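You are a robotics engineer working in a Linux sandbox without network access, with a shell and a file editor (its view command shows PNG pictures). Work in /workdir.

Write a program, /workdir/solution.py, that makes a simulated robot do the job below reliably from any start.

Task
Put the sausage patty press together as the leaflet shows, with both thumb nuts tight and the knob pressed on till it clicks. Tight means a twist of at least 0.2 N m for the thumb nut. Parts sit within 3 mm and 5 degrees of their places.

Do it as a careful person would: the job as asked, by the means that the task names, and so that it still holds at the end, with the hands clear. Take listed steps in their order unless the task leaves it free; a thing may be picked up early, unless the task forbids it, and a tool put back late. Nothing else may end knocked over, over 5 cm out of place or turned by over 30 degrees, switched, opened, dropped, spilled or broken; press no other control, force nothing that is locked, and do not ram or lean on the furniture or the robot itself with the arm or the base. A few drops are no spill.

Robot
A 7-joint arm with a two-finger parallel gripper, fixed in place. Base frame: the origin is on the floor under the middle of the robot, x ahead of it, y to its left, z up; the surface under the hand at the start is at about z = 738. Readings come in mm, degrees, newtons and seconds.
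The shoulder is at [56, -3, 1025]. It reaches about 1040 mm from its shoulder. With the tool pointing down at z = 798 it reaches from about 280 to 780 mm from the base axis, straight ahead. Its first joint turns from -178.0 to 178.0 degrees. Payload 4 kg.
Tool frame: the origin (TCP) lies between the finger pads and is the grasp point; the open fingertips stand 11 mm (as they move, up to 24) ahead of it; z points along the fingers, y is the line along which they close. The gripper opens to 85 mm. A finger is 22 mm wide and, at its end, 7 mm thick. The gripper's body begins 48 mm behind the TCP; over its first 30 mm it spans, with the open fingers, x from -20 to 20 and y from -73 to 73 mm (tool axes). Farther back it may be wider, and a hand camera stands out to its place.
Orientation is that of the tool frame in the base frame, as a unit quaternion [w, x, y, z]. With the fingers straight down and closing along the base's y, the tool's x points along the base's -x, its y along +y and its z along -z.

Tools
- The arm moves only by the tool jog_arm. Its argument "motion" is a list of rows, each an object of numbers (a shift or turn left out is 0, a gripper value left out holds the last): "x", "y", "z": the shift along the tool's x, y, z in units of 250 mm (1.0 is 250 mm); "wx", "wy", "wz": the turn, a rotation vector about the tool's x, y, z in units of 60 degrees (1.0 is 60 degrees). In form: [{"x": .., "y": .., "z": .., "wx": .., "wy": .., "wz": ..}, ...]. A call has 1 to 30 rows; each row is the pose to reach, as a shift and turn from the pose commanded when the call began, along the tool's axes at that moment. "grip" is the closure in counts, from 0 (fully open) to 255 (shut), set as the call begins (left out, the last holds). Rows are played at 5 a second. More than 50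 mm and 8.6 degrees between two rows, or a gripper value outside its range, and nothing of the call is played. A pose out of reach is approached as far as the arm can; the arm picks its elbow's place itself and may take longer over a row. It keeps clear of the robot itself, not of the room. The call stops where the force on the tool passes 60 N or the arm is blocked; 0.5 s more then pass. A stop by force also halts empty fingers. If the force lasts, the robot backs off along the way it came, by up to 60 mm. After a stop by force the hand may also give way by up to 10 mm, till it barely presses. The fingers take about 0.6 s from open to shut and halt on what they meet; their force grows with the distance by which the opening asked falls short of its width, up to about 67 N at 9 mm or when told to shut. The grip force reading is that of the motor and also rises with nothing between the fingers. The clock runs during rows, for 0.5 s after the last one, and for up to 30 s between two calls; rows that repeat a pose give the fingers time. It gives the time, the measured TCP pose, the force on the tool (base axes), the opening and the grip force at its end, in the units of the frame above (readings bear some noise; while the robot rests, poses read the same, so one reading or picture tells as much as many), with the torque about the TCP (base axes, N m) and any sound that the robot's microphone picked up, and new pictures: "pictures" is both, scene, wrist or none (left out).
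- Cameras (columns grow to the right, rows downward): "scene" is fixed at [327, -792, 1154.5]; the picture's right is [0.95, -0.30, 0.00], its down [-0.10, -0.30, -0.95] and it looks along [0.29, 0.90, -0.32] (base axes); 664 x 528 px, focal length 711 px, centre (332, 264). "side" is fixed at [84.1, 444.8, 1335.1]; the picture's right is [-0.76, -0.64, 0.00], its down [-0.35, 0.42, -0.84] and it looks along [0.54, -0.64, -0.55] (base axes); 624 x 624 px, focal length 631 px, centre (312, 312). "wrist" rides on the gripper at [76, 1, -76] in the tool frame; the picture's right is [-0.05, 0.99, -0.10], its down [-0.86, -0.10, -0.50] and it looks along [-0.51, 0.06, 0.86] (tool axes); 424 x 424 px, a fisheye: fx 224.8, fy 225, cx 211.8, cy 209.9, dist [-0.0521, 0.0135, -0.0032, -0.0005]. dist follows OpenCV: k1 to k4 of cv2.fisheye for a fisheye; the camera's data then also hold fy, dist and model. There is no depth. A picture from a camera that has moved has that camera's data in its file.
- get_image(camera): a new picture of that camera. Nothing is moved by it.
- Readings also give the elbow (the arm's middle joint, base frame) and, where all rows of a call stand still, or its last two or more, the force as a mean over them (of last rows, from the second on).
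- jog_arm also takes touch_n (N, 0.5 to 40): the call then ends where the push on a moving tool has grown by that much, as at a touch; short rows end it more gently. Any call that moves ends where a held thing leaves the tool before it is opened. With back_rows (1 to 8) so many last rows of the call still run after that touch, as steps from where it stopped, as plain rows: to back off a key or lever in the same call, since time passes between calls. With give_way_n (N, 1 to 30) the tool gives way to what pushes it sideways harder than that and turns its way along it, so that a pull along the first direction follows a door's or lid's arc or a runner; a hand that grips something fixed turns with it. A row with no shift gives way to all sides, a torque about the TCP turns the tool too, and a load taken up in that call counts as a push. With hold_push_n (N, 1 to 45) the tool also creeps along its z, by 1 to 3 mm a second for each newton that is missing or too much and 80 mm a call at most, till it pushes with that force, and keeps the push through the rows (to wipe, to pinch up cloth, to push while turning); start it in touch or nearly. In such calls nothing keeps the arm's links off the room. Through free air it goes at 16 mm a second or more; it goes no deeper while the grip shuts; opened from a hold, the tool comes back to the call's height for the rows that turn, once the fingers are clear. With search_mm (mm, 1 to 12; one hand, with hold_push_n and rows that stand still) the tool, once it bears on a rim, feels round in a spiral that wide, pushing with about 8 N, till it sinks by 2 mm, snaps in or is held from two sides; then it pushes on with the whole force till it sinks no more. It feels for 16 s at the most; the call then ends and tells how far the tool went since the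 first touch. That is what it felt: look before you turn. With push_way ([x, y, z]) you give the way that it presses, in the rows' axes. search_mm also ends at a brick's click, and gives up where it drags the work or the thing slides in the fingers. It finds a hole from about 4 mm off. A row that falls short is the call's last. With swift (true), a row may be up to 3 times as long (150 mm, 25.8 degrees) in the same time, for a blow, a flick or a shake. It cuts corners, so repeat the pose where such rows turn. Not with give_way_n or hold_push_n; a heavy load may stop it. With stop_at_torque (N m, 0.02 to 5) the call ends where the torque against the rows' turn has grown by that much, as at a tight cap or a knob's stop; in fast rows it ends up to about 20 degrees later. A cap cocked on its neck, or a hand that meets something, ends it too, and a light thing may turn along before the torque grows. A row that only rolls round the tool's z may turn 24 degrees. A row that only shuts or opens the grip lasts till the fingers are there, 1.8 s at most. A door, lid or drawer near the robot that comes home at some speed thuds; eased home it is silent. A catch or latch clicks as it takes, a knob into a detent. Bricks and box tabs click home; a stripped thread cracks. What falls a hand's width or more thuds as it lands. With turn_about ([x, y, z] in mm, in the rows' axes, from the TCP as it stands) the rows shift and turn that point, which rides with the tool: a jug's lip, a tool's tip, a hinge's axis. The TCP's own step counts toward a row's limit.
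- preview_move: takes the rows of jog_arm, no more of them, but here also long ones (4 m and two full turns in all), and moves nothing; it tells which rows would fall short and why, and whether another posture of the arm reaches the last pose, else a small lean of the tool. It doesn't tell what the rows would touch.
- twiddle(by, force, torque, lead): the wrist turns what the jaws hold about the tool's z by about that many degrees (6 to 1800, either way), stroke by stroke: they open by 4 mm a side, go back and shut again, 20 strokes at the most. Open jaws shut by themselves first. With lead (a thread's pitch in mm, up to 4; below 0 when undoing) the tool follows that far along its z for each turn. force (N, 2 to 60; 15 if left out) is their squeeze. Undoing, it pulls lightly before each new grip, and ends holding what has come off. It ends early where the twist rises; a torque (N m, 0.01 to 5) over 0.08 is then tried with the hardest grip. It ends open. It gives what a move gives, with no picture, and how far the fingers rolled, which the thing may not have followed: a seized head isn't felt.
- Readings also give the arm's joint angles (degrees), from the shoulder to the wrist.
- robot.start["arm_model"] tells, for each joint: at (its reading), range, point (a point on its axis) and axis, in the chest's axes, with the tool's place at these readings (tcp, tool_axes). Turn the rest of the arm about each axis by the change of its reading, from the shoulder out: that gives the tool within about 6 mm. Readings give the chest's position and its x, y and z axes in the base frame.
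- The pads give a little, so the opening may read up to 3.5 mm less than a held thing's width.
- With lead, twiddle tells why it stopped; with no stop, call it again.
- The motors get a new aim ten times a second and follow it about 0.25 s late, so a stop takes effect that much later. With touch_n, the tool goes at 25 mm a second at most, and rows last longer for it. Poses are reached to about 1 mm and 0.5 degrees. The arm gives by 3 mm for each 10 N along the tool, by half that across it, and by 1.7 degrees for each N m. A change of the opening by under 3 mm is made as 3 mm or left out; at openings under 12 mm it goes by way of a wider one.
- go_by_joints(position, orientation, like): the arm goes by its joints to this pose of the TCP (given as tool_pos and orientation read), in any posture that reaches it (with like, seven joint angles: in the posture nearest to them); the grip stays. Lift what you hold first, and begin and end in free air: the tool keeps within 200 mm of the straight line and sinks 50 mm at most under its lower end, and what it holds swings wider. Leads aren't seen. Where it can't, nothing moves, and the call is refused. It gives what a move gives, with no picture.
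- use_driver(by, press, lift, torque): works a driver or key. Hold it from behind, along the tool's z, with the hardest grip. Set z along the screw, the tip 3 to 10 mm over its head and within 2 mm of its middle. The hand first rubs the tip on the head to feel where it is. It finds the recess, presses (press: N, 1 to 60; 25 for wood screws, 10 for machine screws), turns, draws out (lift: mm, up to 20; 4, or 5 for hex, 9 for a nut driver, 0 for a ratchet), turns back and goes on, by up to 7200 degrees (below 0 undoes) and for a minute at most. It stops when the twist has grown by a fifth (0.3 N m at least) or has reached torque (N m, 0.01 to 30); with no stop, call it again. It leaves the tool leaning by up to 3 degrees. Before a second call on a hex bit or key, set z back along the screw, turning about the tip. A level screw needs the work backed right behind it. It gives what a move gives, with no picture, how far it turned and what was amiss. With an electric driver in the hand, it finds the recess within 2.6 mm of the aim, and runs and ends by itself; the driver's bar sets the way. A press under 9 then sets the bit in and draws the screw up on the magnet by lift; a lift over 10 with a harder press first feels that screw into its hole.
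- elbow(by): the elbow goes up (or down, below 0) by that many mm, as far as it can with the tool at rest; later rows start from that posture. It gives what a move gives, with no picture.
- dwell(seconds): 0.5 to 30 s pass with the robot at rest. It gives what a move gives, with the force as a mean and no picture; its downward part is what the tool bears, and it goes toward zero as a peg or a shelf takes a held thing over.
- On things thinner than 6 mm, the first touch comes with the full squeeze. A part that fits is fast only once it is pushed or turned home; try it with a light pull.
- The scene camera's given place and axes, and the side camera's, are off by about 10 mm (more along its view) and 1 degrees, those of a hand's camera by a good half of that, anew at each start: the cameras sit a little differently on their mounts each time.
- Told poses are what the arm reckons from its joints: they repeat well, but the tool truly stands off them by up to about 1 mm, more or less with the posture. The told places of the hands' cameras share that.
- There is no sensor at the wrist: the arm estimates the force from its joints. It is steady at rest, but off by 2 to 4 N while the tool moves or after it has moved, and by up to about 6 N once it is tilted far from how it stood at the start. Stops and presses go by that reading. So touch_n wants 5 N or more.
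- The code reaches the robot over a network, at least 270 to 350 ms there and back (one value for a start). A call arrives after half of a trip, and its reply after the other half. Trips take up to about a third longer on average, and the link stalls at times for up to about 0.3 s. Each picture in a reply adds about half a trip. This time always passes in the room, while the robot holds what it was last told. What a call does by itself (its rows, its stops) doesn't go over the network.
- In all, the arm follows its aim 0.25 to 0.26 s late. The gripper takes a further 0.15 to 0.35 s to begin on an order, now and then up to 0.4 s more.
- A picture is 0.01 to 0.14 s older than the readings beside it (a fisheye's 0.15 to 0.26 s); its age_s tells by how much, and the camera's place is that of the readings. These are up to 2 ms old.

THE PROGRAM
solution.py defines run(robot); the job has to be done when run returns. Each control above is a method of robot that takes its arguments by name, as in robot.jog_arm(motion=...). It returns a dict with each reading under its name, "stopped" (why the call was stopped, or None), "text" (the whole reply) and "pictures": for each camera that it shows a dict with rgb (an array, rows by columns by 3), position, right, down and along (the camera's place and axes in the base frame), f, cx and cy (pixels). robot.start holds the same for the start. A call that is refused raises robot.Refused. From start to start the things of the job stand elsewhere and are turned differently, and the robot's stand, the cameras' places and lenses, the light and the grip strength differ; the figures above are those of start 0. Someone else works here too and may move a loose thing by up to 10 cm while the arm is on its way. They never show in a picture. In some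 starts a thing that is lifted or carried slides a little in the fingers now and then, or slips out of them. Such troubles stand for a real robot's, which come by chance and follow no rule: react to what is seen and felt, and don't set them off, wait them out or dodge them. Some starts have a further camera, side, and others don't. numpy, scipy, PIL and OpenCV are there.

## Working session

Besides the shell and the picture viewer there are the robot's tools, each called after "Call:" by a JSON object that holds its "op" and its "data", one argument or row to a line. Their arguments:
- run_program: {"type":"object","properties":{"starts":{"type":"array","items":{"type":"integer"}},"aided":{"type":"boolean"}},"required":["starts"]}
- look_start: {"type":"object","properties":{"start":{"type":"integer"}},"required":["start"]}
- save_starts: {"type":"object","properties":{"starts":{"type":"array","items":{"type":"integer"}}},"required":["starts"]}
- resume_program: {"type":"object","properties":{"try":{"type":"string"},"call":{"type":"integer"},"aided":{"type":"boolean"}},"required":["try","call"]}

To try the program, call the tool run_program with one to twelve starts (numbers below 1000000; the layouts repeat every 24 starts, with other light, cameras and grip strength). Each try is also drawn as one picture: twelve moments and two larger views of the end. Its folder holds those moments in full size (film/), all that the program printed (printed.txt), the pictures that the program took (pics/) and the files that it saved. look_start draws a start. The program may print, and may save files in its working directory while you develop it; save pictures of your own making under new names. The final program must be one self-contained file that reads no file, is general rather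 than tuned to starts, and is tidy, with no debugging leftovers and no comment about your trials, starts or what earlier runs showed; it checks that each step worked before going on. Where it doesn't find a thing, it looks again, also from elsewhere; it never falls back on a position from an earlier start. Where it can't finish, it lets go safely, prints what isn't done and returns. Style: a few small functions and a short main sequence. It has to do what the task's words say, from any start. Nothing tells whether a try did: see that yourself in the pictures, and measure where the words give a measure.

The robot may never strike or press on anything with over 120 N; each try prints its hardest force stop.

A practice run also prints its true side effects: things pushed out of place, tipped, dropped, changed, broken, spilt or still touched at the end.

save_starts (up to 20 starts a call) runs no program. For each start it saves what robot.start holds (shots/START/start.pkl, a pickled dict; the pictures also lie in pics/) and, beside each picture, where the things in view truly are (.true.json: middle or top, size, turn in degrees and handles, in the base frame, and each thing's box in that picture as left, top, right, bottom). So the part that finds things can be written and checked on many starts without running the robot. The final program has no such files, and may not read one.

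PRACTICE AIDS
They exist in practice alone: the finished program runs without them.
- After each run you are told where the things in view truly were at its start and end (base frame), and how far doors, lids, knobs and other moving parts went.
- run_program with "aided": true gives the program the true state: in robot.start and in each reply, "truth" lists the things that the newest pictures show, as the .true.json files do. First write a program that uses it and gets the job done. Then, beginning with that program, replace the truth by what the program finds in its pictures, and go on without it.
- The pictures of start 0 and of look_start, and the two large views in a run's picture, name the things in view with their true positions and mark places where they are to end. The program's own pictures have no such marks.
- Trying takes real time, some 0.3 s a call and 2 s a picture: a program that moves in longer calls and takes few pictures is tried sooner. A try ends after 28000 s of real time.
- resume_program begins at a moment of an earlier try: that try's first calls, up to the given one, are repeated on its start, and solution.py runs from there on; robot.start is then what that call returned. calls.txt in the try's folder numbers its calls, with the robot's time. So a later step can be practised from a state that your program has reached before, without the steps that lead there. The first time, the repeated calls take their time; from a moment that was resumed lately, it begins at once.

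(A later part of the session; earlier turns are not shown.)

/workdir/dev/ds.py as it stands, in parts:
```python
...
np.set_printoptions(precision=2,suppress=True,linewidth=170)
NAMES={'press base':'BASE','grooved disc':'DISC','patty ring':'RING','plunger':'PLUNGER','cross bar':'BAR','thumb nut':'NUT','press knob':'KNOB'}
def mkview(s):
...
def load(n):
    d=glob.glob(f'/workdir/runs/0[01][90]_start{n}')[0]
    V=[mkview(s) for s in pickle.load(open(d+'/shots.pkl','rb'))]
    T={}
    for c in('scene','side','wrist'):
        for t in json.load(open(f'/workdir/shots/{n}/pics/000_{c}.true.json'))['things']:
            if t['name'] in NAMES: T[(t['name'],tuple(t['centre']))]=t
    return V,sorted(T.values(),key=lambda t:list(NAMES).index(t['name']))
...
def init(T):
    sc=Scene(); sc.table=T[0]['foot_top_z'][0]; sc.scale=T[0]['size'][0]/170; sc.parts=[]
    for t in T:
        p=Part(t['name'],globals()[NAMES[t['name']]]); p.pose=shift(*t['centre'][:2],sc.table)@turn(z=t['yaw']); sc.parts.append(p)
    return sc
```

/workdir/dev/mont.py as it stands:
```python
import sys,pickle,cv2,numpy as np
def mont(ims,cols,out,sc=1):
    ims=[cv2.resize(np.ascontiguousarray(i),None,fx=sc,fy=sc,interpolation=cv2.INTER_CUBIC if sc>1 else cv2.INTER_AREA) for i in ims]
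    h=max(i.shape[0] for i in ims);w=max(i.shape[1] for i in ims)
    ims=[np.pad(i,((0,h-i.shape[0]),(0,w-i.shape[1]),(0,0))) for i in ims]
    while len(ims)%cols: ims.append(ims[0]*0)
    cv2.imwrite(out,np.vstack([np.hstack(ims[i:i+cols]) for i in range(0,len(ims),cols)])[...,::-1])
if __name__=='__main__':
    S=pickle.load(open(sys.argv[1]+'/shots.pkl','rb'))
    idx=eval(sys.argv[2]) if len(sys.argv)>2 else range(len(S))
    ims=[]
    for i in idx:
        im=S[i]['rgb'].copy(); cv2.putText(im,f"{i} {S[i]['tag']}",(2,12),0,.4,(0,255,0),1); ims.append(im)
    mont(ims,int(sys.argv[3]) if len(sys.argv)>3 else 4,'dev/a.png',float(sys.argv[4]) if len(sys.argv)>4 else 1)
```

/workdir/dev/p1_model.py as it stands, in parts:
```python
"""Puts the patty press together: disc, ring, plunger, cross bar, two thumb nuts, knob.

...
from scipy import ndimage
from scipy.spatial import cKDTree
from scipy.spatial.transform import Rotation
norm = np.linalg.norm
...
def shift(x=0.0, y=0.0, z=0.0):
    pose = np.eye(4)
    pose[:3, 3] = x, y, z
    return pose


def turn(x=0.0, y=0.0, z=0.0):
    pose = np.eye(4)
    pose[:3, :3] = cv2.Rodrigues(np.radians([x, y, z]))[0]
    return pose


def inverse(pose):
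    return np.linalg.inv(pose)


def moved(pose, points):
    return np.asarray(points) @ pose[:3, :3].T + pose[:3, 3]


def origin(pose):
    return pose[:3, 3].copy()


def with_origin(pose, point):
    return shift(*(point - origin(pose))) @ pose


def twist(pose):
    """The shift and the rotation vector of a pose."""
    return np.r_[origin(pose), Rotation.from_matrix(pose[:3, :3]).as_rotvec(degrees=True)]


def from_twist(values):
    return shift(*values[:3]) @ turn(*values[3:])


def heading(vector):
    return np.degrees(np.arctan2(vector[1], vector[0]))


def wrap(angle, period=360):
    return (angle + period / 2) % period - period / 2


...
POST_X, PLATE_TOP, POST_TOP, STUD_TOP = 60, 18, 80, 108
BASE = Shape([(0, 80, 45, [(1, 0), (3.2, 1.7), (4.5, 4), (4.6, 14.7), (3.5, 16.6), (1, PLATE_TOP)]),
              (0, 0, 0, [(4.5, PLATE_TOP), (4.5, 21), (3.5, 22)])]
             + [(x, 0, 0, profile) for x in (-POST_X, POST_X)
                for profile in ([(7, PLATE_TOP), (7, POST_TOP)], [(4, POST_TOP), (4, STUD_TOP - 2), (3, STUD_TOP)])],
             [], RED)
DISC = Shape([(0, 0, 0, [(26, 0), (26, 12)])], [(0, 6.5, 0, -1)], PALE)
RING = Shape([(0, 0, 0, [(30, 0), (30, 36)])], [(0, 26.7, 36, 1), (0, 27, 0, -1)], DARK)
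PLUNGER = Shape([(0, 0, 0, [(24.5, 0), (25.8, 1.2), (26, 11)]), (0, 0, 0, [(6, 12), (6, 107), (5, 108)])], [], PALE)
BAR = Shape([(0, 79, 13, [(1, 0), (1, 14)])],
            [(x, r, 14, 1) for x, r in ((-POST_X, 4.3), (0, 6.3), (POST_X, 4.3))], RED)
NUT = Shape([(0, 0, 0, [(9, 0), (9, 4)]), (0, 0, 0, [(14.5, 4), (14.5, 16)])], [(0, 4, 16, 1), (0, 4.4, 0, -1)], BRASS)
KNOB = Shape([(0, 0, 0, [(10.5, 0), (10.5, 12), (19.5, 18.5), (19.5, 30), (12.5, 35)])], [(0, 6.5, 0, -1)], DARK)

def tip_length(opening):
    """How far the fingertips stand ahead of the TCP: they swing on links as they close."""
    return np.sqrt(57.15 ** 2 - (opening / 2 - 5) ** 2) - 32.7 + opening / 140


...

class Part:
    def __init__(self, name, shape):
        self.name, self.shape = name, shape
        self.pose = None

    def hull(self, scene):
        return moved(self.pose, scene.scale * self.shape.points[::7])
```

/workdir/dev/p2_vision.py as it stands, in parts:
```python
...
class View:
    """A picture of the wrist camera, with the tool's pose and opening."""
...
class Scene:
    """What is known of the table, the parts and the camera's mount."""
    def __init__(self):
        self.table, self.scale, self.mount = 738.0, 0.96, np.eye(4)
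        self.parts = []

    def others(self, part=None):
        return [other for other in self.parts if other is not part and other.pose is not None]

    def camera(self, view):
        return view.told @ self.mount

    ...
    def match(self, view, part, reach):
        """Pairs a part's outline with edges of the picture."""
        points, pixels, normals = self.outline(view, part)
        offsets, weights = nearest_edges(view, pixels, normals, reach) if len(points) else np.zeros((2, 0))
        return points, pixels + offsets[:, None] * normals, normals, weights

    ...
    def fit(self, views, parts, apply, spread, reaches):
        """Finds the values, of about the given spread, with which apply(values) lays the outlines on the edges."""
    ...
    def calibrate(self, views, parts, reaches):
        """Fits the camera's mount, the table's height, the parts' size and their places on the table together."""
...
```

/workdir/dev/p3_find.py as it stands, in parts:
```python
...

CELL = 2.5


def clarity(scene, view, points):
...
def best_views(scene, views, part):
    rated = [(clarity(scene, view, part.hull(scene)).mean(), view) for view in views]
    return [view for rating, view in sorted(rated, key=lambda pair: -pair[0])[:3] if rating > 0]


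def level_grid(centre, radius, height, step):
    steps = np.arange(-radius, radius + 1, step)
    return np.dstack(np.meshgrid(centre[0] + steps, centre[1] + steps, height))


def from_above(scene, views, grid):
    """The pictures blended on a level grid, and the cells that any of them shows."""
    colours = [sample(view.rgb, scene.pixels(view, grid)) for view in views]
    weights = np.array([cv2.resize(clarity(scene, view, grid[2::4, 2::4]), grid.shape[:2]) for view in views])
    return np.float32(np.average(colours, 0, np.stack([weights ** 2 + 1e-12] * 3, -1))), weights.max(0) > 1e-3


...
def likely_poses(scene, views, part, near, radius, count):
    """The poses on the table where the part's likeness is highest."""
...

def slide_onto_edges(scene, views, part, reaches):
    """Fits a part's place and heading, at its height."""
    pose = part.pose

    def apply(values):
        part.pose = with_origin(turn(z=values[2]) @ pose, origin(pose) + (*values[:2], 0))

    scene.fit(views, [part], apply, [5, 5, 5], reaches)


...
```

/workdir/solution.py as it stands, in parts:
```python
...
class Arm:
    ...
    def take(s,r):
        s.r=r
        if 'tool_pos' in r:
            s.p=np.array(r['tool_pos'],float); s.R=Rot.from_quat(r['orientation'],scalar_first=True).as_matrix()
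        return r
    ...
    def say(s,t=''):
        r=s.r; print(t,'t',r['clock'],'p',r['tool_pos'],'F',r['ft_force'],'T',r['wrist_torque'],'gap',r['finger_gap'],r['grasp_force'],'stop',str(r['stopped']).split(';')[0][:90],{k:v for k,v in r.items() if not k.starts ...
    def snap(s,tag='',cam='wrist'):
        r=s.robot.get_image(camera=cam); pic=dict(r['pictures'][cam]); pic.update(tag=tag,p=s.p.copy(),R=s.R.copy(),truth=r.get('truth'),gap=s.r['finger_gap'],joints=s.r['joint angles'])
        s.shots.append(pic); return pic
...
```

```bash
cd /workdir/dev && python3 - <<'E'
s=open('p1_model.py').read()
a=s.index('def tip_length')
s=s[:a]+'''class Part:
    """seat: its place on the base; entry: how far above it the part first meets the press;
    width, grip: what the fingers span, and their tips' height on the part. All at nominal size."""

    def __init__(self, name, shape, seat, entry, width, grip):
        self.name, self.shape, self.seat, self.entry, self.width, self.grip = name, shape, seat, entry, width, grip
        self.pose, self.seated = None, False

    def hull(self, scene):
        return moved(self.pose, scene.scale * self.shape.points[::5])


def press_parts():
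    """The base, then the other parts in the leaflet's order."""
    nut_start = STUD_TOP - 6.3
    return [Part("base", BASE, (0, 0, 0), 0, 14, 50),
            Part("grooved disc", DISC, (0, 0, PLATE_TOP), 5, 52, 2.5),
            Part("patty ring", RING, (0, 0, PLATE_TOP), 13, 60, 14),
            Part("plunger", PLUNGER, (0, 0, 31), 23, 12, 72),
            Part("cross bar", BAR, (0, 0, POST_TOP), 59, 28, 2.5),
            Part("first thumb nut", NUT, (-POST_X, 0, nut_start), 7, 29, 3),
            Part("second thumb nut", NUT, (POST_X, 0, nut_start), 7, 29, 3),
            Part("knob", KNOB, (0, 0, 128), 11, 39, 14)]


# ---------------------------------------------------------------- the hand

CAMERA = np.array([76, 0, -76])


def tip_length(opening):
    """How far the fingertips stand ahead of the TCP: they swing on links as they close."""
    return np.sqrt(57.15 ** 2 - (opening / 2 - 5) ** 2) - 32.7 + opening / 140


def hand_distance(points, opening):
    """Rough distance of points in the tool frame to the fingers, their links and the gripper's body."""
    x, y, z = np.moveaxis(points, -1, 0)
    x, y, back = abs(x), abs(y), tip_length(opening) - z
    fingers = np.max([x - 11, opening / 2 - y, y - opening / 2 - 7 - 0.3 * np.maximum(back, 0), -back, back - 40], 0)
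    links = np.max([x - 20, 0.7 * (y - opening / 2 + 18 - back), y - 73, 36 - back], 0)
    return np.minimum(fingers, links)


def hand_corners(opening):
    """Outermost points of the fingertips, the links, the wrist and the camera, in the tool frame."""
    rings = [(11, opening / 2 + 7, tip_length(opening)), (20, 73, -45), (45, 45, -85)]
    corners = [(i * x, j * y, z) for x, y, z in rings for i in (-1, 1) for j in (-1, 1)]
    return np.array(corners + [CAMERA + (30, j * 25, 20) for j in (-1, 1)])
'''
open('p1_model.py','w').write(s)

s=open('p3_find.py').read()
a=s.index('def slide_onto')
s=s[:a]+'''def settle(scene, views, part, reach, plane=None, angles=(0,), spread=(5, 5, 0, 5)):
    """Shifts a part by up to reach, and turns it, in a plane (the table's) to where the pictures show it."""
    plane = shift(*origin(part.pose)) if plane is None else plane
    offsets = level_grid((0, 0), reach, 0, 1.5).reshape(-1, 3)
    start, votes = inverse(plane) @ part.pose, []

    def apply(values):
        part.pose = plane @ shift(*values[:3]) @ turn(z=values[3]) @ start

    for angle in angles:
        apply((0, 0, 0, angle))
        votes.append(scene.support(views, part, offsets @ plane[:3, :3].T))
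    i, j = np.unravel_index(np.argmax(votes), np.shape(votes))
    best = np.r_[offsets[j], angles[i]]
    scene.fit(views, [part], lambda values: apply(best + values), spread, (2.5, 1.5) if part.shape.round else (6, 3, 1.5))
    return scene.support(views, part)[0]


def identify(scene, views, parts, near, radius):
    """Finds parts on the table. Some look alike, so the spots are shared out for the best total match."""
    spots, ratings, poses = [], np.zeros((len(parts), 12 * len(parts))), {}
    for part in parts:
        part.pose = None
    for row, part in enumerate(parts):
        for part.pose, score in likely_poses(scene, views, part, near, radius, 12):
            support = settle(scene, best_views(scene, views, part), part, 9)
            if support > BORNE_OUT:
                spots.append(origin(part.pose))
                column = np.argmax(norm(spots - spots[-1], axis=1) < 22)
                if support + score > ratings[row, column]:
                    ratings[row, column], poses[row, column] = support + score, part.pose
        part.pose = None
    for row, column in zip(*linear_sum_assignment(ratings, maximize=True)):
        parts[row].pose = poses.get((row, column))
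'''
s=s.replace("CELL = 2.5\n","CELL = 2.5\nBORNE_OUT = 0.4\n")
open('p3_find.py','w').write(s)
s=open('p1_model.py').read()
s=s.replace("from scipy.spatial import cK","from scipy.optimize import linear_sum_assignment\nfrom scipy.spatial import ConvexHull, cK")
open('p1_model.py','w').write(s)
s=open('p2_vision.py').read()
s=s.replace("        self.parts = []\n","        self.parts = press_parts()\n        self.base = self.parts[0]\n")
s=s.replace('''    def camera(self, view):''','''    def seat(self, part):
        return self.base.pose @ shift(*self.scale * np.array(part.seat))

    def camera(self, view):''')
open('p2_vision.py','w').write(s)
s=open('ds.py').read()
s=s.replace("; sc.parts=[]\n    for t in T:\n        p=Part(t['name'],globals()[NAMES[t['name']]]); ","\n    for t,p in zip(T,sc.parts):\n        ").replace("; sc.parts.append(p)","")
open('ds.py','w').write(s)
E
cat > p4_arm.py <<'E'


# ---------------------------------------------------------------- the arm

SHOULDER = np.array([60, 0, 1025])
UPPER_ARM, FOREARM, WRIST_TO_TCP, REACH = 421, 314, 309.5, 720


class Trouble(Exception):
    """A step did not go as it should."""


def hand_pose(point, yaw, pitch=0):
    """Fingers down with the camera toward yaw; pitch tips them toward the camera's side."""
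    return shift(*point) @ turn(z=yaw) @ turn(x=180) @ turn(y=pitch)


def bearing(point):
    return heading(point - SHOULDER)


def wrist(pose):
    return moved(pose, (0, 0, -WRIST_TO_TCP)) - SHOULDER


def wrist_angles(pose):
    """The readings of the last three joints, up to their signs, with the elbow up."""
    span = norm(wrist(pose))
    bend = np.arccos(np.clip((span ** 2 + FOREARM ** 2 - UPPER_ARM ** 2) / (2 * span * FOREARM), -1, 1))
    forearm = turn(z=heading(wrist(pose))) @ turn(y=90 + np.degrees(bend - np.arcsin(wrist(pose)[2] / span)))
    local = inverse(forearm) @ pose
    return heading(local[:2, 2]), np.degrees(np.arccos(np.clip(local[2, 2], -1, 1))), heading(local[2, :2])


def within_reach(pose):
    """The pose, leaning outward about the fingertips as far as the arm needs."""
    tips = shift(*moved(pose, (0, 0, 20))) @ turn(z=bearing(origin(pose)))
    for lean in range(60):
        leaning = tips @ turn(y=-lean) @ inverse(tips) @ pose
        if norm(wrist(leaning)) <= REACH:
            break
    return leaning


def attitude(pose):
    """Place, lean and yaw; the yaw is counted so that no way between two poses passes the wrist's stop."""
    axis = np.cross((0, 0, -1), pose[:3, 2])
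    lean = axis * np.degrees(np.arctan2(norm(axis), -pose[2, 2])) / (norm(axis) + 1e-12)
    ahead = bearing(origin(pose))
    return np.r_[origin(pose), lean[:2], ahead + wrap(heading((turn(*-lean) @ pose)[:, 0]) - ahead)]


class Arm:
    def __init__(self, robot):
        self.robot, self.sounds = robot, []
        self.reply = self.pose = self.aim = self.opening = None

    def call(self, name, **arguments):
        """Runs a control and notes its readings; gives why it stopped."""
        self.reply = getattr(self.robot, name)(**arguments)
        self.pose = shift(*self.reply["tool_pos"])
        self.pose[:3, :3] = Rotation.from_quat(np.roll(self.reply["orientation"], -1)).as_matrix()
        self.opening = self.reply["finger_gap"]
        self.sounds.append(str(self.reply.get("heard")))
        if name not in ("jog_arm", "dwell"):
            self.aim = self.pose
        return self.reply["stopped"] or ""

    def unfold(self):
        """Takes a posture with the elbow up and the wrist in the middle of its range."""
        orientation = np.roll(Rotation.from_matrix(hand_pose((0, 0, 0), 0, 10)[:3, :3]).as_quat(), 1)
        self.call("go_by_joints", position=[490, 80, 1040], orientation=orientation.tolist(),
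                  like=[10, 20, 0, 90, 0, 60, -10])

    def play(self, poses, **options):
        rows = [twist(inverse(self.aim) @ pose) / (250, 250, 250, 60, 60, 60) for pose in poses]
        motion = [dict(zip(("x", "y", "z", "wx", "wy", "wz"), row.tolist())) for row in rows]
        stopped = self.call("jog_arm", motion=motion, **options)
        miss = twist(inverse(poses[-1]) @ self.pose)
        self.aim = self.pose if stopped or norm(miss) > 3 else poses[-1] @ from_twist(0.3 * miss)
        return stopped

    def move(self, goal, step=40, roll=8, **options):
        """Goes straight to a pose; gives whether a touch or twist that was asked for stopped it."""
        start, way = attitude(self.aim), attitude(goal) - attitude(self.aim)
        count = int(max(norm(way[:3]) / step, norm(way[3:]) / roll)) + 1
        path = [shift(x, y, z) @ turn(u, v) @ hand_pose((0, 0, 0), yaw)
                for x, y, z, u, v, yaw in np.linspace(start, start + way, count + 1)[1:]]
        for first in range(0, count, 20):
            stopped = self.play(path[first:first + 20], **options)
            if "left the tool" in stopped or stopped and not options:
                raise Trouble(stopped.split(";")[0])
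            if stopped:
                return True
        return False

    def grip(self, opening):
        self.play([self.aim], grip=int(np.clip(round(3 * (85 - opening)), 0, 255)))

    def look(self):
        self.call("dwell", seconds=0.5)
        return View(self.robot.get_image(camera="wrist")["pictures"]["wrist"], self.pose, self.opening)
E
cat > p5_plan.py <<'E'


# ---------------------------------------------------------------- planning

PITCHES = (0, 8, 15, 22, 30, 45, 60)
FINGER_PLAY = 16


def yaws(part):
    return range(0, 360, 15 if part.shape.round else 180)


def grasp(scene, part, yaw, pitch):
    """The tool's pose in the part's frame, with the fingertips' lower corners at the part's grip height."""
    corner = hand_pose((0, 0, scene.scale * part.grip), yaw) @ shift(x=pitch / 5 - 11) @ turn(y=pitch)
    return corner @ shift(x=11, z=-tip_length(scene.scale * part.width))


class Room:
    """Rates poses of the hand by the room that it has among the other parts.

    Only the table between the robot and the parts is known to be free; beyond it, things may rise steeply.
    """

    def __init__(self, scene, part, opening):
        self.scene, self.opening = scene, opening
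        self.obstacles = cKDTree(np.vstack([other.hull(scene) for other in scene.others(part)]))

    def outside(self, points):
        return (points[..., :2] @ self.scene.free[:, :2].T + self.scene.free[:, 2]).max(-1)

    def cost(self, tool):
        near = self.obstacles.data[self.obstacles.query_ball_point(origin(tool), 170)]
        local = moved(inverse(tool), near)
        gap = np.minimum(hand_distance(local, self.opening), norm(local - CAMERA, axis=1) - 40).min(initial=25)
        corners = moved(tool, hand_corners(self.opening))
        beyond = np.maximum(self.outside(corners) - 0.5 * (corners[:, 2] - self.scene.table), 0)
        swivel, bend, roll = np.abs(wrist_angles(tool))
        strain = np.maximum([norm(wrist(tool)) - REACH, 300 - norm(wrist(tool)), swivel - 100, 12 - bend, bend - 110,
                             roll - 140], 0).sum()
        return 25 - gap + 12 * max(6 - gap, 0) + 0.7 * beyond.max() + roll / 15 + 30 * strain

    def best(self, tools):
        return min(tools, key=self.cost)


def above_table(scene, tool, opening):
    lowest = moved(tool, hand_corners(opening))[:, 2].min()
    return shift(z=max(scene.table + 2 - lowest, 0)) @ tool


def plan_pick(scene, part, shunned):
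    """The tool's pose for taking a part so that it can be put on the press in the same grip, if there is one."""
    width = scene.scale * part.width
    room, options = Room(scene, part, width + FINGER_PLAY), []
    for pitch in PITCHES:
        grasps = [grasp(scene, part, yaw, pitch) for yaw in yaws(part)]
        placing = min(60, *(room.cost(scene.seat(part) @ hold) for hold in grasps))
        for hold in grasps:
            ideal = part.pose @ hold
            tool = above_table(scene, ideal if part.shape.round else within_reach(ideal), width)
            awry = 6 * norm(twist(inverse(ideal) @ tool)) + 200 * abs(tool[2, 1])
            tried = sum(40 * (tool[:3, 1] @ other[:3, 1]) ** 8 for other in shunned)
            options.append((room.cost(tool) + placing + 0.8 * pitch + awry + tried, tool))
    return min(options, key=lambda option: option[0])[1]


def free_spot(scene, part, pose):
    """Where the part, turned as in this pose, has the most room on the table within easy reach."""
    room = Room(scene, part, 0)
    points = moved(with_origin(pose, np.zeros(3)), scene.scale * part.shape.points[::25])
    spots = level_grid(origin(scene.base.pose), 400, scene.table - points[:, 2].min(), 20).reshape(-1, 3)
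    placed = spots[:, None] + points
    gaps = cKDTree(room.obstacles.data[:, :2]).query(placed[..., :2])[0].min(1)
    cost = 3 * np.maximum(room.outside(placed).max(1), 0) - 2 * np.minimum(gaps, 70)
    return with_origin(pose, spots[np.argmin(cost + 0.4 * abs(norm((spots - SHOULDER)[:, :2], axis=1) - 560))])


def viewpoint(scene, target, roll, pitch, height):
    """A pose of the tool at this height from which the camera has the target ahead of the fingers."""
    tool = hand_pose((0, 0, scene.table + height), bearing(target) + roll, pitch)
    eye, ray = moved(tool, CAMERA), tool[:3, :3] @ (-0.36, 0, 1)
    return within_reach(shift(*(target - eye - ray * (target[2] - eye[2]) / ray[2])) @ tool)
E
cat > p6_job.py <<'E'


# ---------------------------------------------------------------- the job

TORQUE, THREAD_PITCH = 0.4, 1.25


class Job:
    def __init__(self, robot):
        self.arm, self.scene = Arm(robot), Scene()
        self.held = self.in_hand = None

    # ---- moving about

    def lifted(self, tool):
        """The pose straight above this one at which the hand and its load pass over everything."""
        points = hand_corners(self.arm.opening)
        if self.held:
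            points = np.vstack([points, moved(self.in_hand, self.scene.scale * self.held.shape.points)])
        tops = [part.hull(self.scene)[:, 2].max() for part in self.scene.others(self.held)]
        rise = max(tops + [self.scene.table + STUD_TOP]) + 18 - moved(tool, points)[:, 2].min()
        return within_reach(shift(z=max(rise, 0)) @ tool)

    def rise(self):
        self.arm.move(self.lifted(self.arm.aim), step=25)

    def hover(self, tool):
        self.arm.move(self.lifted(tool), step=30 if self.held else 45)

    def release(self):
        self.arm.grip(self.arm.opening + FINGER_PLAY - 3)
        self.held = None
        self.rise()

    # ---- looking

    def look_from(self, tools):
        views = []
        for tool in tools:
            self.hover(tool)
            views.append(self.arm.look())
        return views

    def sweep(self, x):
        return self.look_from(within_reach(hand_pose((x, y, 1010), 0, 22)) for y in range(-320, 481, 200))

    def look_round(self, target, height):
        stations = ((-110, 15), (0, 0), (110, 0), (0, 28))
        return self.look_from(viewpoint(self.scene, target, roll, pitch, height) for roll, pitch in stations)

    def survey(self):
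        """Finds the base, calibrates the camera on it and finds the other parts."""
        self.arm.unfold()
        self.arm.grip(85)
        for x in (540, 600, 480):
            scene = self.scene = Scene()
            base, views = scene.base, self.sweep(x)
            base.pose = likely_poses(scene, views, base, (600, 50), 600, 1)[0][0]
            scene.calibrate(best_views(scene, views, base), [base], (10, 8, 5, 3, 2))
            views += self.look_round(origin(base.pose), 165)
            scene.calibrate(views, [base], (14, 10, 6, 3, 2, 1.5))
            identify(scene, views, scene.parts[1:], origin(base.pose), 500)
            if scene.support(views, base)[0] > 0.55 and scene.others() == scene.parts:
                scene.calibrate(views, scene.parts, (2, 1.5))
                scene.free = ConvexHull(np.vstack([SHOULDER] + [part.hull(scene) for part in scene.parts])[:, :2]).equations
                return
        raise Trouble("not all parts were found")

    def search(self, part):
        """Finds a part that is not where it was: first near there, then on the whole table."""
        scene, last = self.scene, part.pose
        spot = np.r_[origin(last)[:2], scene.table]
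        self.arm.grip(85)
        views = self.look_from(viewpoint(scene, spot, roll, 15, 220) for roll in (-50, 50))
        identify(scene, views, [part], spot, 170)
        if part.pose is None:
            identify(scene, views + self.sweep(540), [part], spot, 500)
        if part.pose is None:
            part.pose = last
            raise Trouble(f"the {part.name} is nowhere to be seen")

    def follow_base(self, view):
        """Updates the place of the base and of what sits on it."""
        scene = self.scene
        if settle(scene, [view], scene.base, 6) < BORNE_OUT:
            raise Trouble("the base is not where it was")
        for part in scene.parts:
            if part.seated:
                part.pose = scene.seat(part)

    def follow_held(self, view):
        """Updates how the held part sits in the fingers."""
        scene, part = self.scene, self.held
        if abs(view.opening - scene.scale * part.width) > 5:
            raise Trouble(f"the {part.name} is not between the fingers")
        part.pose = view.tool @ self.in_hand
        before = scene.support([view], part)[0]
        pads = view.tool @ shift(z=tip_length(view.opening) - 8) @ turn(x=90)
        if settle(scene, [view], part, 12, pads, range(-24, 25, 4), (3, 3, 0.3, 3)) > before + 0.15:
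            self.in_hand = inverse(view.tool) @ part.pose
        part.pose = view.tool @ self.in_hand

    # ---- handling

    def pick(self, part):
        scene, arm, shunned = self.scene, self.arm, []
        width = scene.scale * part.width
        for _ in range(5):
            hold = inverse(part.pose) @ plan_pick(scene, part, shunned)
            arm.grip(85)
            self.hover(part.pose @ hold)
            if settle(scene, [arm.look()], part, 6) < BORNE_OUT:
                self.search(part)
                continue
            tool = part.pose @ hold
            arm.grip(width + FINGER_PLAY)
            if not arm.move(tool, step=6, touch_n=8):
                arm.grip(0)
                if abs(arm.opening - width) < 4:
                    view = arm.look()
                    settle(scene, [view], part, 3)
                    self.held, self.in_hand = part, inverse(view.tool) @ part.pose
                    return self.rise()
                arm.grip(width + FINGER_PLAY)
            shunned.append(tool)
            self.rise()
        raise Trouble(f"the {part.name} could not be gripped")

    def set_down(self):
        """Puts the held part on a free spot of the table, as it stands in the hand."""
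        scene, arm, part = self.scene, self.arm, self.held
        pose = free_spot(scene, part, turn(z=heading((arm.pose @ self.in_hand)[:, 0])))
        room = Room(scene, part, arm.opening + FINGER_PLAY)
        tool = room.best(pose @ turn(z=yaw) @ inverse(self.in_hand) for yaw in yaws(part))
        self.hover(tool)
        if not arm.move(shift(z=10) @ tool, step=6, touch_n=8):
            arm.move(shift(z=-10) @ tool, step=2, touch_n=7)
        part.pose = pose
        self.release()

    def insert(self):
        """Lowers the held part to its seat. Where it lands on a rim, it is lifted and tried a little aside."""
        scene, arm, part = self.scene, self.arm, self.held
        room = Room(scene, part, arm.opening + FINGER_PLAY)

        def tool(yaw, x=0, y=0, z=0):
            return shift(x, y, z) @ scene.seat(part) @ turn(z=yaw) @ inverse(self.in_hand)

        def check():
            view = arm.look()
            self.follow_held(view)
            self.follow_base(view)

        yaw = min(yaws(part), key=lambda angle: room.cost(tool(angle)))
        if room.cost(tool(yaw)) > 90 or abs(tool(yaw)[2, 1]) > 0.03:
            raise Trouble(f"the {part.name} has to be gripped anew")
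        self.hover(tool(yaw))
        check()
        for x, y in ((0, 0), (0, 0), (1.5, 0), (-1.5, 0), (0, 1.5), (0, -1.5)):
            arm.move(tool(yaw, z=part.entry + 8), step=12)
            check()
            arm.move(tool(yaw, x, y, part.entry + 4), step=4)
            arm.move(tool(yaw, x, y, -6), step=2.5, touch_n=7)
            if (arm.pose @ self.in_hand - scene.seat(part))[2, 3] < 2:
                part.pose, part.seated = scene.seat(part), True
                return self.release()
            arm.move(shift(z=5) @ arm.aim, step=5)
        self.rise()
        raise Trouble(f"the {part.name} does not go onto its seat")

    def let_go(self):
        """Frees the hand; what it still holds is put down on the table."""
        if self.held and self.arm.opening > 5:
            self.rise()
            self.set_down()
        else:
            if self.held:
                self.held.pose = self.arm.pose @ self.in_hand
            self.release()

    def put_on(self, part):
        for attempt in range(6):
            try:
                if attempt:
                    self.let_go()
                    self.search(part)
                self.pick(part)
                return self.insert()
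            except Trouble as trouble:
                print(f"Trying again: {trouble}.")
        raise Trouble(f"the {part.name} could not be put on")

    def tighten(self, nut):
        pass

    def press(self, knob):
        pass


def run(robot):
    job = Job(robot)
    job.survey()
    _, *stack, first_nut, second_nut, knob = job.scene.parts
    for part in stack:
        job.put_on(part)
    for nut in (first_nut, second_nut):
        job.put_on(nut)
        job.tighten(nut)
    job.put_on(knob)
    job.press(knob)
E
cat > harness.py <<'E'


# ======== dev harness
import builtins, pickle, time, traceback, functools
np.set_printoptions(precision=1, suppress=True, linewidth=200)
_S = dict(shots=[], depth=0, job=None, truth={}, ncall=0, tag='')
_N = {'base': 'press base', 'knob': 'press knob', 'first thumb nut': 'thumb nut', 'second thumb nut': 'thumb nut'}
def log(*a):
    with open('log.txt', 'a') as f: builtins.print(' ' * _S['depth'], *a, file=f)
def print(*a): log('PRINT', *a); builtins.print(*a)
def _err(part):
    L = [t for t in (_S['shots'][-1]['truth'] or []) if t['name'] == _N.get(part.name, part.name)]
    if not L or part.pose is None: return ''
    c = moved(part.pose, (0, 0, part.shape.height * _S['job'].scene.scale / 2)); t = min(L, key=lambda t: norm(c - t['centre']))
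    return f"err {c - t['centre']} tilt {np.degrees(np.arccos(np.clip(part.pose[2, 2], -1, 1))):.1f}/{t['tilt']}" + ('' if part.shape.round else f" yaw {wrap(heading(part.pose[:, 0]) - t['yaw'], 180):.1f}")
def _wrap(cls, name):
    f = getattr(cls, name)
    @functools.wraps(f)
    def g(self, *a, **k):
        _S['job'] = self; old = _S['tag']; _S['tag'] = name
        log(f'> {name}', *[x.name for x in a if isinstance(x, Part)], 'call', _S['ncall']); _S['depth'] += 1
        try: return f(self, *a, **k)
        finally:
            _S['depth'] -= 1; _S['tag'] = old
            if name in ('survey', 'put_on', 'tighten'):
                sc = self.scene; pickle.dump((sc.mount, sc.table, sc.scale, getattr(sc, 'free', None), [(p.pose, p.seated) for p in sc.parts]), open(f"state{_S['ncall']}.pkl", 'wb'))
                if name == 'survey': log('table', sc.table, 'scale', sc.scale, twist(sc.mount), [origin(p.pose)[:2] for p in sc.others()])
    setattr(cls, name, g)
for _n in 'survey search pick set_down insert let_go put_on tighten press draw_nearer inspect'.split():
    if hasattr(Job, _n): _wrap(Job, _n)
_settle, _identify = settle, identify
def settle(scene, views, part, *a, **k):
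    if _S.get('quiet'): return _settle(scene, views, part, *a, **k)
    p0 = part.pose; s0 = scene.support(views, part)[0]; e0 = _err(part); s = _settle(scene, views, part, *a, **k)
    log(f"settle {part.name} v{len(_S['shots']) - 1} {s0:.2f}->{s:.2f} d(tool) {views[0].tool[:3, :3].T @ (part.pose - p0)[:3, 3]} rot {norm(twist(inverse(p0) @ part.pose)[3:]):.1f}", _err(part), '| was ' + e0 if len(a) > 1 else '')
    return s
def identify(scene, views, parts, *a, **k):
    _S['quiet'] = 1; t = time.time()
    try: return _identify(scene, views, parts, *a, **k)
    finally:
        _S['quiet'] = 0
        log('identify %.0fs' % (time.time() - t), *[f'{p.name} NONE' if p.pose is None else f'{p.name} {origin(p.pose)} up {p.pose[2, 2]:.1f} {scene.support(best_views(scene, views, p), p)[0]:.2f};' for p in parts])
class _Robot:
    def __init__(s, r): s.r = r; s.start = r.start; s.Refused = r.Refused
    def __getattr__(s, n):
        def f(**k):
            r = getattr(s.r, n)(**k); _S['ncall'] += 1
            if n == 'get_image':
                j = _S['job']; a = j.arm; sc = j.scene; pic = dict(r['pictures'][k['camera']])
                pic.update(tag=_S['tag'], p=origin(a.pose), R=a.pose[:3, :3].copy(), truth=r.get('truth'), gap=a.opening, state=(sc.mount, sc.table, sc.scale, [p.pose for p in sc.parts]), held=j.held and sc.parts.index(j.held), in_hand=j.in_hand)
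                _S['shots'].append(pic)
            elif r['stopped'] or r.get('heard') or n == 'twiddle' or any('reach' in x for x in r) or set(k) & {'hold_push_n', 'stop_at_torque'} or k.get('grip') == 255:
                log(f"#{_S['ncall']} {n} t {r['clock']:.0f}", {a: b for a, b in k.items() if a != 'motion'}, r['tool_pos'], 'F', r['ft_force'], 'T', r['wrist_torque'], 'gap', r['finger_gap'], 'j', np.array(r['joint angles'])[[2, 5, 6]], str(r['stopped']).split(';')[0][:60], r.get('heard') or '', r.get('fingers rolled') or '', 'UNREACHED' * any('reach' in x for x in r))
            return r
        return f
_run = run
def run(robot):
    t = time.time()
    try: _run(_Robot(robot))
    except Exception: print(traceback.format_exc()[-700:])
    finally:
        log('END real %.0f' % (time.time() - t), 'sim', _S['job'].arm.reply['clock']); pickle.dump(_S['shots'], open('shots.pkl', 'wb'))
E
cat > build.sh <<'E'
#!/bin/bash
# build.sh [extra files appended, e.g. harness.py]
cd /workdir/dev; cat p[0-9]_*.py "$@" > ../solution.py; python3 -c "exec(open('../solution.py').read())" && wc -l ../solution.py
E
chmod +x build.sh; ./build.sh harness.py
```

```text
895 ../solution.py
```

Call:
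{"op": "run_program", "data": {
  "starts": [0,2,4],
  "aided": true
}}

```text
start 0: the program ran to its end; ended at 433 s after 227 calls; force stops 0; side effects: press bridge is still touched; picture: runs/012_start0/film.png
truly, at the start (base frame, mm): press base middle [533.0, 10.0, 790.0], turned -160.0 degrees; grooved disc middle [713.0, 87.0, 745.0], turned 108.0 degrees; patty ring middle [731.0, -54.0, 755.0], turned -10.0 degrees; plunger middle [526.0, 171.0, 790.0], turned 13.0 degrees; cross bar middle [695.0, -231.0, 745.0], turned 3.0 degrees; thumb nut middle [431.0, -124.0, 746.0], turned -105.0 degrees; thumb nut middle [565.0, -123.0, 746.0], turned -166.0 degrees; press knob middle [632.0, -111.0, 755.0], turned -117.0 degrees; sausage patty middle [579.0, -387.0, 748.0], turned -137.0 degrees; biscuit bottom middle [602.0, -460.0, 749.0], turned -162.0 degrees
truly, at the end (base frame, mm): press base middle [533.0, 10.0, 790.0], turned -160.0 degrees; grooved disc middle [534.0, 11.0, 762.0], turned -67.0 degrees; patty ring middle [534.0, 11.0, 773.0], turned 100.0 degrees; plunger middle [533.0, 11.0, 819.0], turned 2.0 degrees; cross bar middle [634.0, -209.0, 893.0], turned 3.0 degrees; thumb nut middle [431.0, -124.0, 746.0], turned -105.0 degrees; thumb nut middle [565.0, -123.0, 746.0], turned -166.0 degrees; press knob middle [632.0, -111.0, 755.0], turned -117.0 degrees; sausage patty middle [651.0, -364.0, 748.0], turned -67.0 degrees; sausage patty middle [723.0, -340.0, 748.0], turned 3.0 degrees; sausage patty middle [579.0, -387.0, 748.0], turned -137.0 degrees; small sheet pan middle [663.0, -400.0, 742.0], turned -72.0 degrees; biscuit bottom middle [675.0, -437.0, 749.0], turned -92.0 degrees; biscuit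 bottom middle [747.0, -414.0, 749.0], turned -22.0 degrees; biscuit bottom middle [602.0, -460.0, 749.0], turned -162.0 degrees; leaflet middle [917.0, -57.0, 865.0], turned -92.0 degrees
Trying again: the cross bar has to be gripped anew.
Trying again: the cross bar has to be gripped anew.
Trying again: the cross bar has to be gripped anew.
Trying again: the cross bar has to be gripped anew.
Trying again: the cross bar has to be gripped anew.
Trying again: the cross bar has to be gripped anew.
Traceback (most recent call last):
  File "solution.py", line 892, in run
    try: _run(_Robot(robot))
         ~~~~^^^^^^^^^^^^^^^
  File "solution.py", line 828, in run
    job.put_on(part)
    ~~~~~~~~~~^^^^^^
  File "solution.py", line 855, in g
    try: return f(self, *a, **k)
                ~^^^^^^^^^^^^^^^
  File "solution.py", line 814, in put_on
    raise Trouble(f"the {part.name} could not be put on")
<run_path>.Trouble: the cross bar could not be put on

start 2: the program ran to its end; ended at 463 s after 246 calls; force stops 0; side effects: press bridge is still touched; picture: runs/012_start2/film.png
truly, at the start (base frame, mm): press base middle [610.0, 183.0, 794.0], turned 8.0 degrees; grooved disc middle [804.0, 323.0, 749.0], turned -54.0 degrees; patty ring middle [577.0, 14.0, 760.0], turned 128.0 degrees; plunger middle [691.0, 373.0, 794.0], turned -56.0 degrees; cross bar middle [732.0, 50.0, 749.0], turned -37.0 degrees; thumb nut middle [604.0, 348.0, 750.0], turned -88.0 degrees; thumb nut middle [471.0, -6.0, 750.0], turned -131.0 degrees; press knob middle [480.0, 285.0, 759.0], turned -150.0 degrees; sausage patty middle [643.0, -110.0, 752.0], turned -156.0 degrees; biscuit bottom middle [641.0, -185.0, 753.0], turned 179.0 degrees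; sausage patty middle [721.0, -111.0, 752.0], turned -86.0 degrees; biscuit bottom middle [720.0, -186.0, 753.0], turned -111.0 degrees; small sheet pan middle [721.0, -148.0, 746.0], turned -91.0 degrees
truly, at the end (base frame, mm): press base middle [610.0, 183.0, 794.0], turned 8.0 degrees; grooved disc middle [610.0, 183.0, 766.0], turned -60.0 degrees; patty ring middle [610.0, 183.0, 777.0], turned 121.0 degrees; plunger middle [610.0, 183.0, 823.0], turned -62.0 degrees; cross bar middle [550.0, 42.0, 900.0], turned -35.0 degrees; thumb nut middle [604.0, 348.0, 750.0], turned -88.0 degrees; thumb nut middle [462.0, -19.0, 750.0], turned -133.0 degrees; press knob middle [480.0, 285.0, 759.0], turned -150.0 degrees; sausage patty middle [643.0, -110.0, 752.0], turned -156.0 degrees; sausage patty middle [721.0, -111.0, 752.0], turned -86.0 degrees; biscuit bottom middle [641.0, -185.0, 753.0], turned 179.0 degrees; small sheet pan middle [721.0, -148.0, 746.0], turned -91.0 degrees; biscuit bottom middle [720.0, -186.0, 753.0], turned -111.0 degrees; sausage patty middle [800.0, -112.0, 752.0], turned -16.0 degrees; biscuit bottom middle [799.0, -187.0, 753.0], turned -41.0 degrees; leaflet middle [975.0, 158.0, 865.0], turned -101.0 degrees
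Trying again: the cross bar has to be gripped anew.
Trying again: the cross bar has to be gripped anew.
Trying again: the cross bar has to be gripped anew.
Trying again: the cross bar has to be gripped anew.
Trying again: the cross bar has to be gripped anew.
Trying again: the cross bar has to be gripped anew.
Traceback (most recent call last):
  File "solution.py", line 892, in run
    try: _run(_Robot(robot))
         ~~~~^^^^^^^^^^^^^^^
  File "solution.py", line 828, in run
    job.put_on(part)
    ~~~~~~~~~~^^^^^^
  File "solution.py", line 855, in g
    try: return f(self, *a, **k)
                ~^^^^^^^^^^^^^^^
  File "solution.py", line 814, in put_on
    raise Trouble(f"the {part.name} could not be put on")
<run_path>.Trouble: the cross bar could not be put on

start 4: the program ran to its end; ended at 436 s after 220 calls; force stops 0; side effects: press bridge is still touched; picture: runs/012_start4/film.png
truly, at the start (base frame, mm): press base middle [585.0, 282.0, 794.0], turned -85.0 degrees; grooved disc middle [575.0, 478.0, 748.0], turned 31.0 degrees; patty ring middle [478.0, 303.0, 759.0], turned -142.0 degrees; plunger middle [693.0, 444.0, 794.0], turned -146.0 degrees; cross bar middle [758.0, 197.0, 748.0], turned 97.0 degrees; thumb nut middle [643.0, 26.0, 749.0], turned -24.0 degrees; thumb nut middle [467.0, 212.0, 749.0], turned -94.0 degrees; press knob middle [449.0, 118.0, 758.0], turned -69.0 degrees; biscuit bottom middle [576.0, -125.0, 753.0], turned 180.0 degrees; sausage patty middle [577.0, -49.0, 752.0], turned -155.0 degrees; biscuit bottom middle [658.0, -126.0, 753.0], turned -110.0 degrees; freezer tray middle [542.0, -343.0, 748.0], turned -59.0 degrees; small sheet pan middle [658.0, -88.0, 745.0], turned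 -90.0 degrees; sausage patty middle [658.0, -49.0, 752.0], turned -85.0 degrees; biscuit bottom middle [739.0, -127.0, 753.0], turned -40.0 degrees; sausage patty middle [740.0, -50.0, 752.0], turned -15.0 degrees
truly, at the end (base frame, mm): press base middle [585.0, 282.0, 794.0], turned -85.0 degrees; grooved disc middle [585.0, 282.0, 765.0], turned 156.0 degrees; patty ring middle [585.0, 282.0, 777.0], turned -77.0 degrees; plunger middle [585.0, 282.0, 825.0], turned -156.0 degrees; cross bar middle [724.0, 203.0, 903.0], turned 95.0 degrees; thumb nut middle [643.0, 26.0, 749.0], turned -24.0 degrees; thumb nut middle [467.0, 212.0, 749.0], turned -94.0 degrees; press knob middle [449.0, 118.0, 758.0], turned -69.0 degrees; leaflet middle [919.0, 302.0, 864.0], turned -96.0 degrees; sausage patty middle [740.0, -50.0, 752.0], turned -15.0 degrees; sausage patty middle [658.0, -49.0, 752.0], turned -85.0 degrees; sausage patty middle [577.0, -49.0, 752.0], turned -155.0 degrees; small sheet pan middle [658.0, -88.0, 745.0], turned -90.0 degrees; biscuit bottom middle [739.0, -127.0, 753.0], turned -40.0 degrees; biscuit bottom middle [658.0, -126.0, 753.0], turned -110.0 degrees; biscuit bottom middle [576.0, -125.0, 753.0], turned 180.0 degrees
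Trying again: the cross bar has to be gripped anew.
Trying again: the cross bar has to be gripped anew.
Trying again: stopped in row 4: the held thing left the tool.
Trying again: the cross bar has to be gripped anew.
Trying again: the cross bar has to be gripped anew.
Trying again: the cross bar has to be gripped anew.
Traceback (most recent call last):
  File "solution.py", line 892, in run
    try: _run(_Robot(robot))
         ~~~~^^^^^^^^^^^^^^^
  File "solution.py", line 828, in run
    job.put_on(part)
    ~~~~~~~~~~^^^^^^
  File "solution.py", line 855, in g
    try: return f(self, *a, **k)
                ~^^^^^^^^^^^^^^^
  File "solution.py", line 814, in put_on
    raise Trouble(f"the {part.name} could not be put on")
<run_path>.Trouble: the cross bar could not be put on
```

```bash
cd /workdir && head -48 runs/012_start2/log.txt | cut -c1-220; grep -n -B3 -A8 "left the" runs/012_start4/log.txt | cut -c1-200
```

```text
 > survey call 0
  identify 5s grooved disc [802.3 324.9 742.1] up 1.0 0.80; patty ring [576.6  16.  742.1] up 1.0 0.82; plunger [689.4 374.  742.1] up 1.0 0.65; cross bar [731.2  51.8 742.1] up 1.0 0.89; first thumb nut [470.5  -5.4 742
 table 741.8603578702316 scale 0.9522073886521487 [ 5.7  5.9  7.9  0.1  0.2 -0.4] [array([609.1, 183.8]), array([802.6, 325.1]), array([576.3,  15.7]), array([689.6, 374.1]), array([731.5,  51.5]), array([470.4,  -5.5]),
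 > put_on grooved disc call 29
  > pick grooved disc call 29
   settle grooved disc v9 0.86->0.87 d(tool) [0.7 0.2 0.3] rot 0.0 err [-0.5  2.1 -1.4] tilt 0.0/0 
   #36 jog_arm t 75 {'grip': 255} [799.3, 324.0, 768.2] F [-1.5, 1.1, -1.5] T [-0.2, -0.24, -0.09] gap 50.0 j [ -1.6  48.1 -13.6] None   
   settle grooved disc v10 0.70->0.70 d(tool) [-0.3  0.3 -0.1] rot 0.2 err [-0.8  0.7 -1.4] tilt 0.0/0 
  > insert call 39
   settle grooved disc v11 0.76->0.51 d(tool) [-5.5  0.1  0. ] rot 24.8 err [-3.3  0.1 -3.2] tilt 24.9/0 | was err [-0.6  0.5 -0.5] tilt 0.2/0
   settle base v11 0.66->0.66 d(tool) [-0.1  0.1 -0.1] rot 0.1 err [-1.1  0.7 -0.7] tilt 0.0/0 yaw 0.7 
   settle grooved disc v12 0.79->0.35 d(tool) [-3.3  0.1  1.3] rot 4.0 err [-3.3  0.1 -3.1] tilt 4.1/0 | was err [-1.2  0.5 -0.6] tilt 0.1/0
   settle base v12 0.64->0.67 d(tool) [0.1 0.4 0. ] rot 0.1 err [-1.   0.3 -0.7] tilt 0.0/0 yaw 0.6 
   #47 jog_arm t 92 {'touch_n': 7} [605.2, 182.9, 785.5] F [-1.2, 0.5, 1.1] T [-0.12, -0.03, 0.05] gap 50.0 j [  3.3  12.6 -22.9] stopped in row 7: the force on the tool changed by as much a   
 > put_on patty ring call 49
  > pick patty ring call 49
   settle patty ring v13 0.84->0.84 d(tool) [-0.3  0.3  0. ] rot 0.0 err [-0.6  1.3 -1. ] tilt 0.0/0 
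   #56 jog_arm t 110 {'grip': 255} [576.6, 16.0, 775.1] F [0.0, -0.7, 1.2] T [0.08, -0.09, 0.04] gap 57.0 j [-17.5  44.4  43.6] None   
   settle patty ring v14 0.60->0.69 d(tool) [-0.7  0.2  0. ] rot 0.4 err [-0.7  0.5 -1. ] tilt 0.0/0 
  > insert call 59
   settle patty ring v15 0.83->0.05 d(tool) [ 3.5 -0.   2.7] rot 0.6 err [ 1.6  3.2 -3. ] tilt 0.3/0 | was err [-0.6  0.2 -0.4] tilt 0.4/0
   settle base v15 0.68->0.70 d(tool) [ 0.5 -0.5  0. ] rot 0.3 err [-1.1  1.  -0.7] tilt 0.0/0 yaw 0.4 
   settle patty ring v16 0.69->0.30 d(tool) [ 3.  -0.1  1.5] rot 1.6 err [ 1.6  3.5 -1.9] tilt 1.7/0 | was err [-0.4  0.6 -0.4] tilt 0.3/0
   settle base v16 0.69->0.71 d(tool) [-0.1  0.6 -0. ] rot 0.1 err [-0.6  0.6 -0.7] tilt 0.0/0 yaw 0.3 
   #67 jog_arm t 128 {'touch_n': 7} [609.9, 185.3, 792.5] F [0.3, -0.2, 0.5] T [-0.18, -0.07, 0.01] gap 57.0 j [-15.7  54.9  23.6] stopped in row 10: the force on the tool changed by as much    
 > put_on plunger call 69
  > pick plunger call 69
   settle plunger v17 0.58->0.61 d(tool) [-0.   0.9 -0. ] rot 0.1 err [-1.   0.4 -0.7] tilt 0.0/0 
   #76 jog_arm t 142 {'grip': 255} [688.4, 372.3, 836.5] F [0.2, -1.0, 0.8] T [0.01, -0.07, 0.18] gap 11.2 j [-9.9 70.8 -3.9] None   
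   settle plunger v18 0.62->0.62 d(tool) [-0.1 -0.  -0. ] rot 0.2 err [-1.1  1.3 -0.7] tilt 0.0/0 
  > insert call 79
   settle plunger v19 0.72->0.65 d(tool) [-0.4  0.2 -2.3] rot 0.0 err [-1.6  0.3  1. ] tilt 0.0/0 | was err [-1.   0.8 -1.2] tilt 0.0/0
   settle base v19 0.76->0.78 d(tool) [-0.2 -0.6 -0. ] rot 0.4 err [-1.1  1.  -0.7] tilt 0.0/0 yaw 0.7 
   settle plunger v20 0.75->0.59 d(tool) [-2.9  0.1 -1.4] rot 5.2 err [0.3 1.6 0.2] tilt 5.2/0 | was err [-1.2  1.  -0.5] tilt 0.0/0
   settle base v20 0.87->0.87 d(tool) [-0.   0.1 -0. ] rot 0.2 err [-1.1  0.9 -0.7] tilt 0.0/0 yaw 0.5 
   #87 jog_arm t 161 {'touch_n': 7} [607.6, 182.9, 865.9] F [-0.5, 0.5, -0.4] T [-0.02, -0.01, 0.01] gap 11.2 j [-11.2  49.2  -1.1] stopped in row 14: the force on the tool changed by as much    
 > put_on cross bar call 89
  > pick cross bar call 89
   settle cross bar v21 0.88->0.88 d(tool) [ 0.   0.3 -0. ] rot 0.0 err [-0.7  1.2 -0.5] tilt 0.0/0 yaw 0.4 
   #97 jog_arm t 181 {'grip': 255} [731.2, 51.6, 768.1] F [0.7, -0.5, 0.0] T [0.13, 0.0, -0.07] gap 26.9 j [  3.7  67.  -39.2] None   
   settle cross bar v22 0.84->0.85 d(tool) [-0.   0.2 -0. ] rot 0.1 err [-0.8  1.1 -0.5] tilt 0.0/0 yaw 0.3 
  > insert call 100
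  PRINT Trying again: the cross bar has to be gripped anew.
  > let_go call 100
   > set_down call 101
    #105 jog_arm t 198 {'touch_n': 7} [549.5, 45.1, 768.1] F [-0.6, 0.0, 1.3] T [0.03, -0.03, -0.05] gap 26.9 j [  3.2  38.2 -38.8] stopped in row 9: the force on the tool changed by as much a   
  > search cross bar call 107
   identify 1s cross bar [549.4  44.  741.9] up 1.0 0.91;
61-   settle cross bar v29 0.90->0.90 d(tool) [ 0.2 -0.2 -0. ] rot 0.1 err [-0.5  0.2  1. ] tilt 0.0/0 yaw -0.4 
62-   #147 jog_arm t 292 {'grip': 255} [725.4, 222.4, 769.3] F [0.1, -1.6, -0.2] T [0.32, 0.15, -0.09] gap 27.6 j [-17.1  75.4  72.7] None   
63-   settle cross bar v30 0.86->0.87 d(tool) [-0.3 -0.2 -0. ] rot 0.1 err [ 0.4 -0.1  1. ] tilt 0.0/0 yaw -0.5 
64:   #150 jog_arm t 296 {} [724.5, 222.4, 839.4] F [0.5, -2.4, 0.0] T [0.36, 0.16, 0.0] gap 0.0 j [-17.4  80.1  72.8] stopped in row 4: the held thing left the tool   
65:  PRINT Trying again: stopped in row 4: the held thing left the tool.
66-  > let_go call 150
67-  > search cross bar call 152
68-   identify 1s cross bar [728.8 222.3 742.1] up 1.0 0.90;
69-  > pick cross bar call 159
70-   settle cross bar v33 0.90->0.90 d(tool) [ 0.3 -0.2 -0. ] rot 0.1 err [-0.4  0.5  1. ] tilt 0.0/0 yaw 0.1 
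71-   #167 jog_arm t 329 {'grip': 255} [728.6, 223.2, 768.4] F [0.9, -1.7, 1.3] T [0.3, 0.2, -0.09] gap 27.6 j [-17.4  75.8  71. ] None   
72-   settle cross bar v34 0.86->0.88 d(tool) [-0.3  0.2  0. ] rot 0.0 err [-0.2  0.2  1. ] tilt 0.0/0 yaw 0.1 
73-  > insert call 170
```

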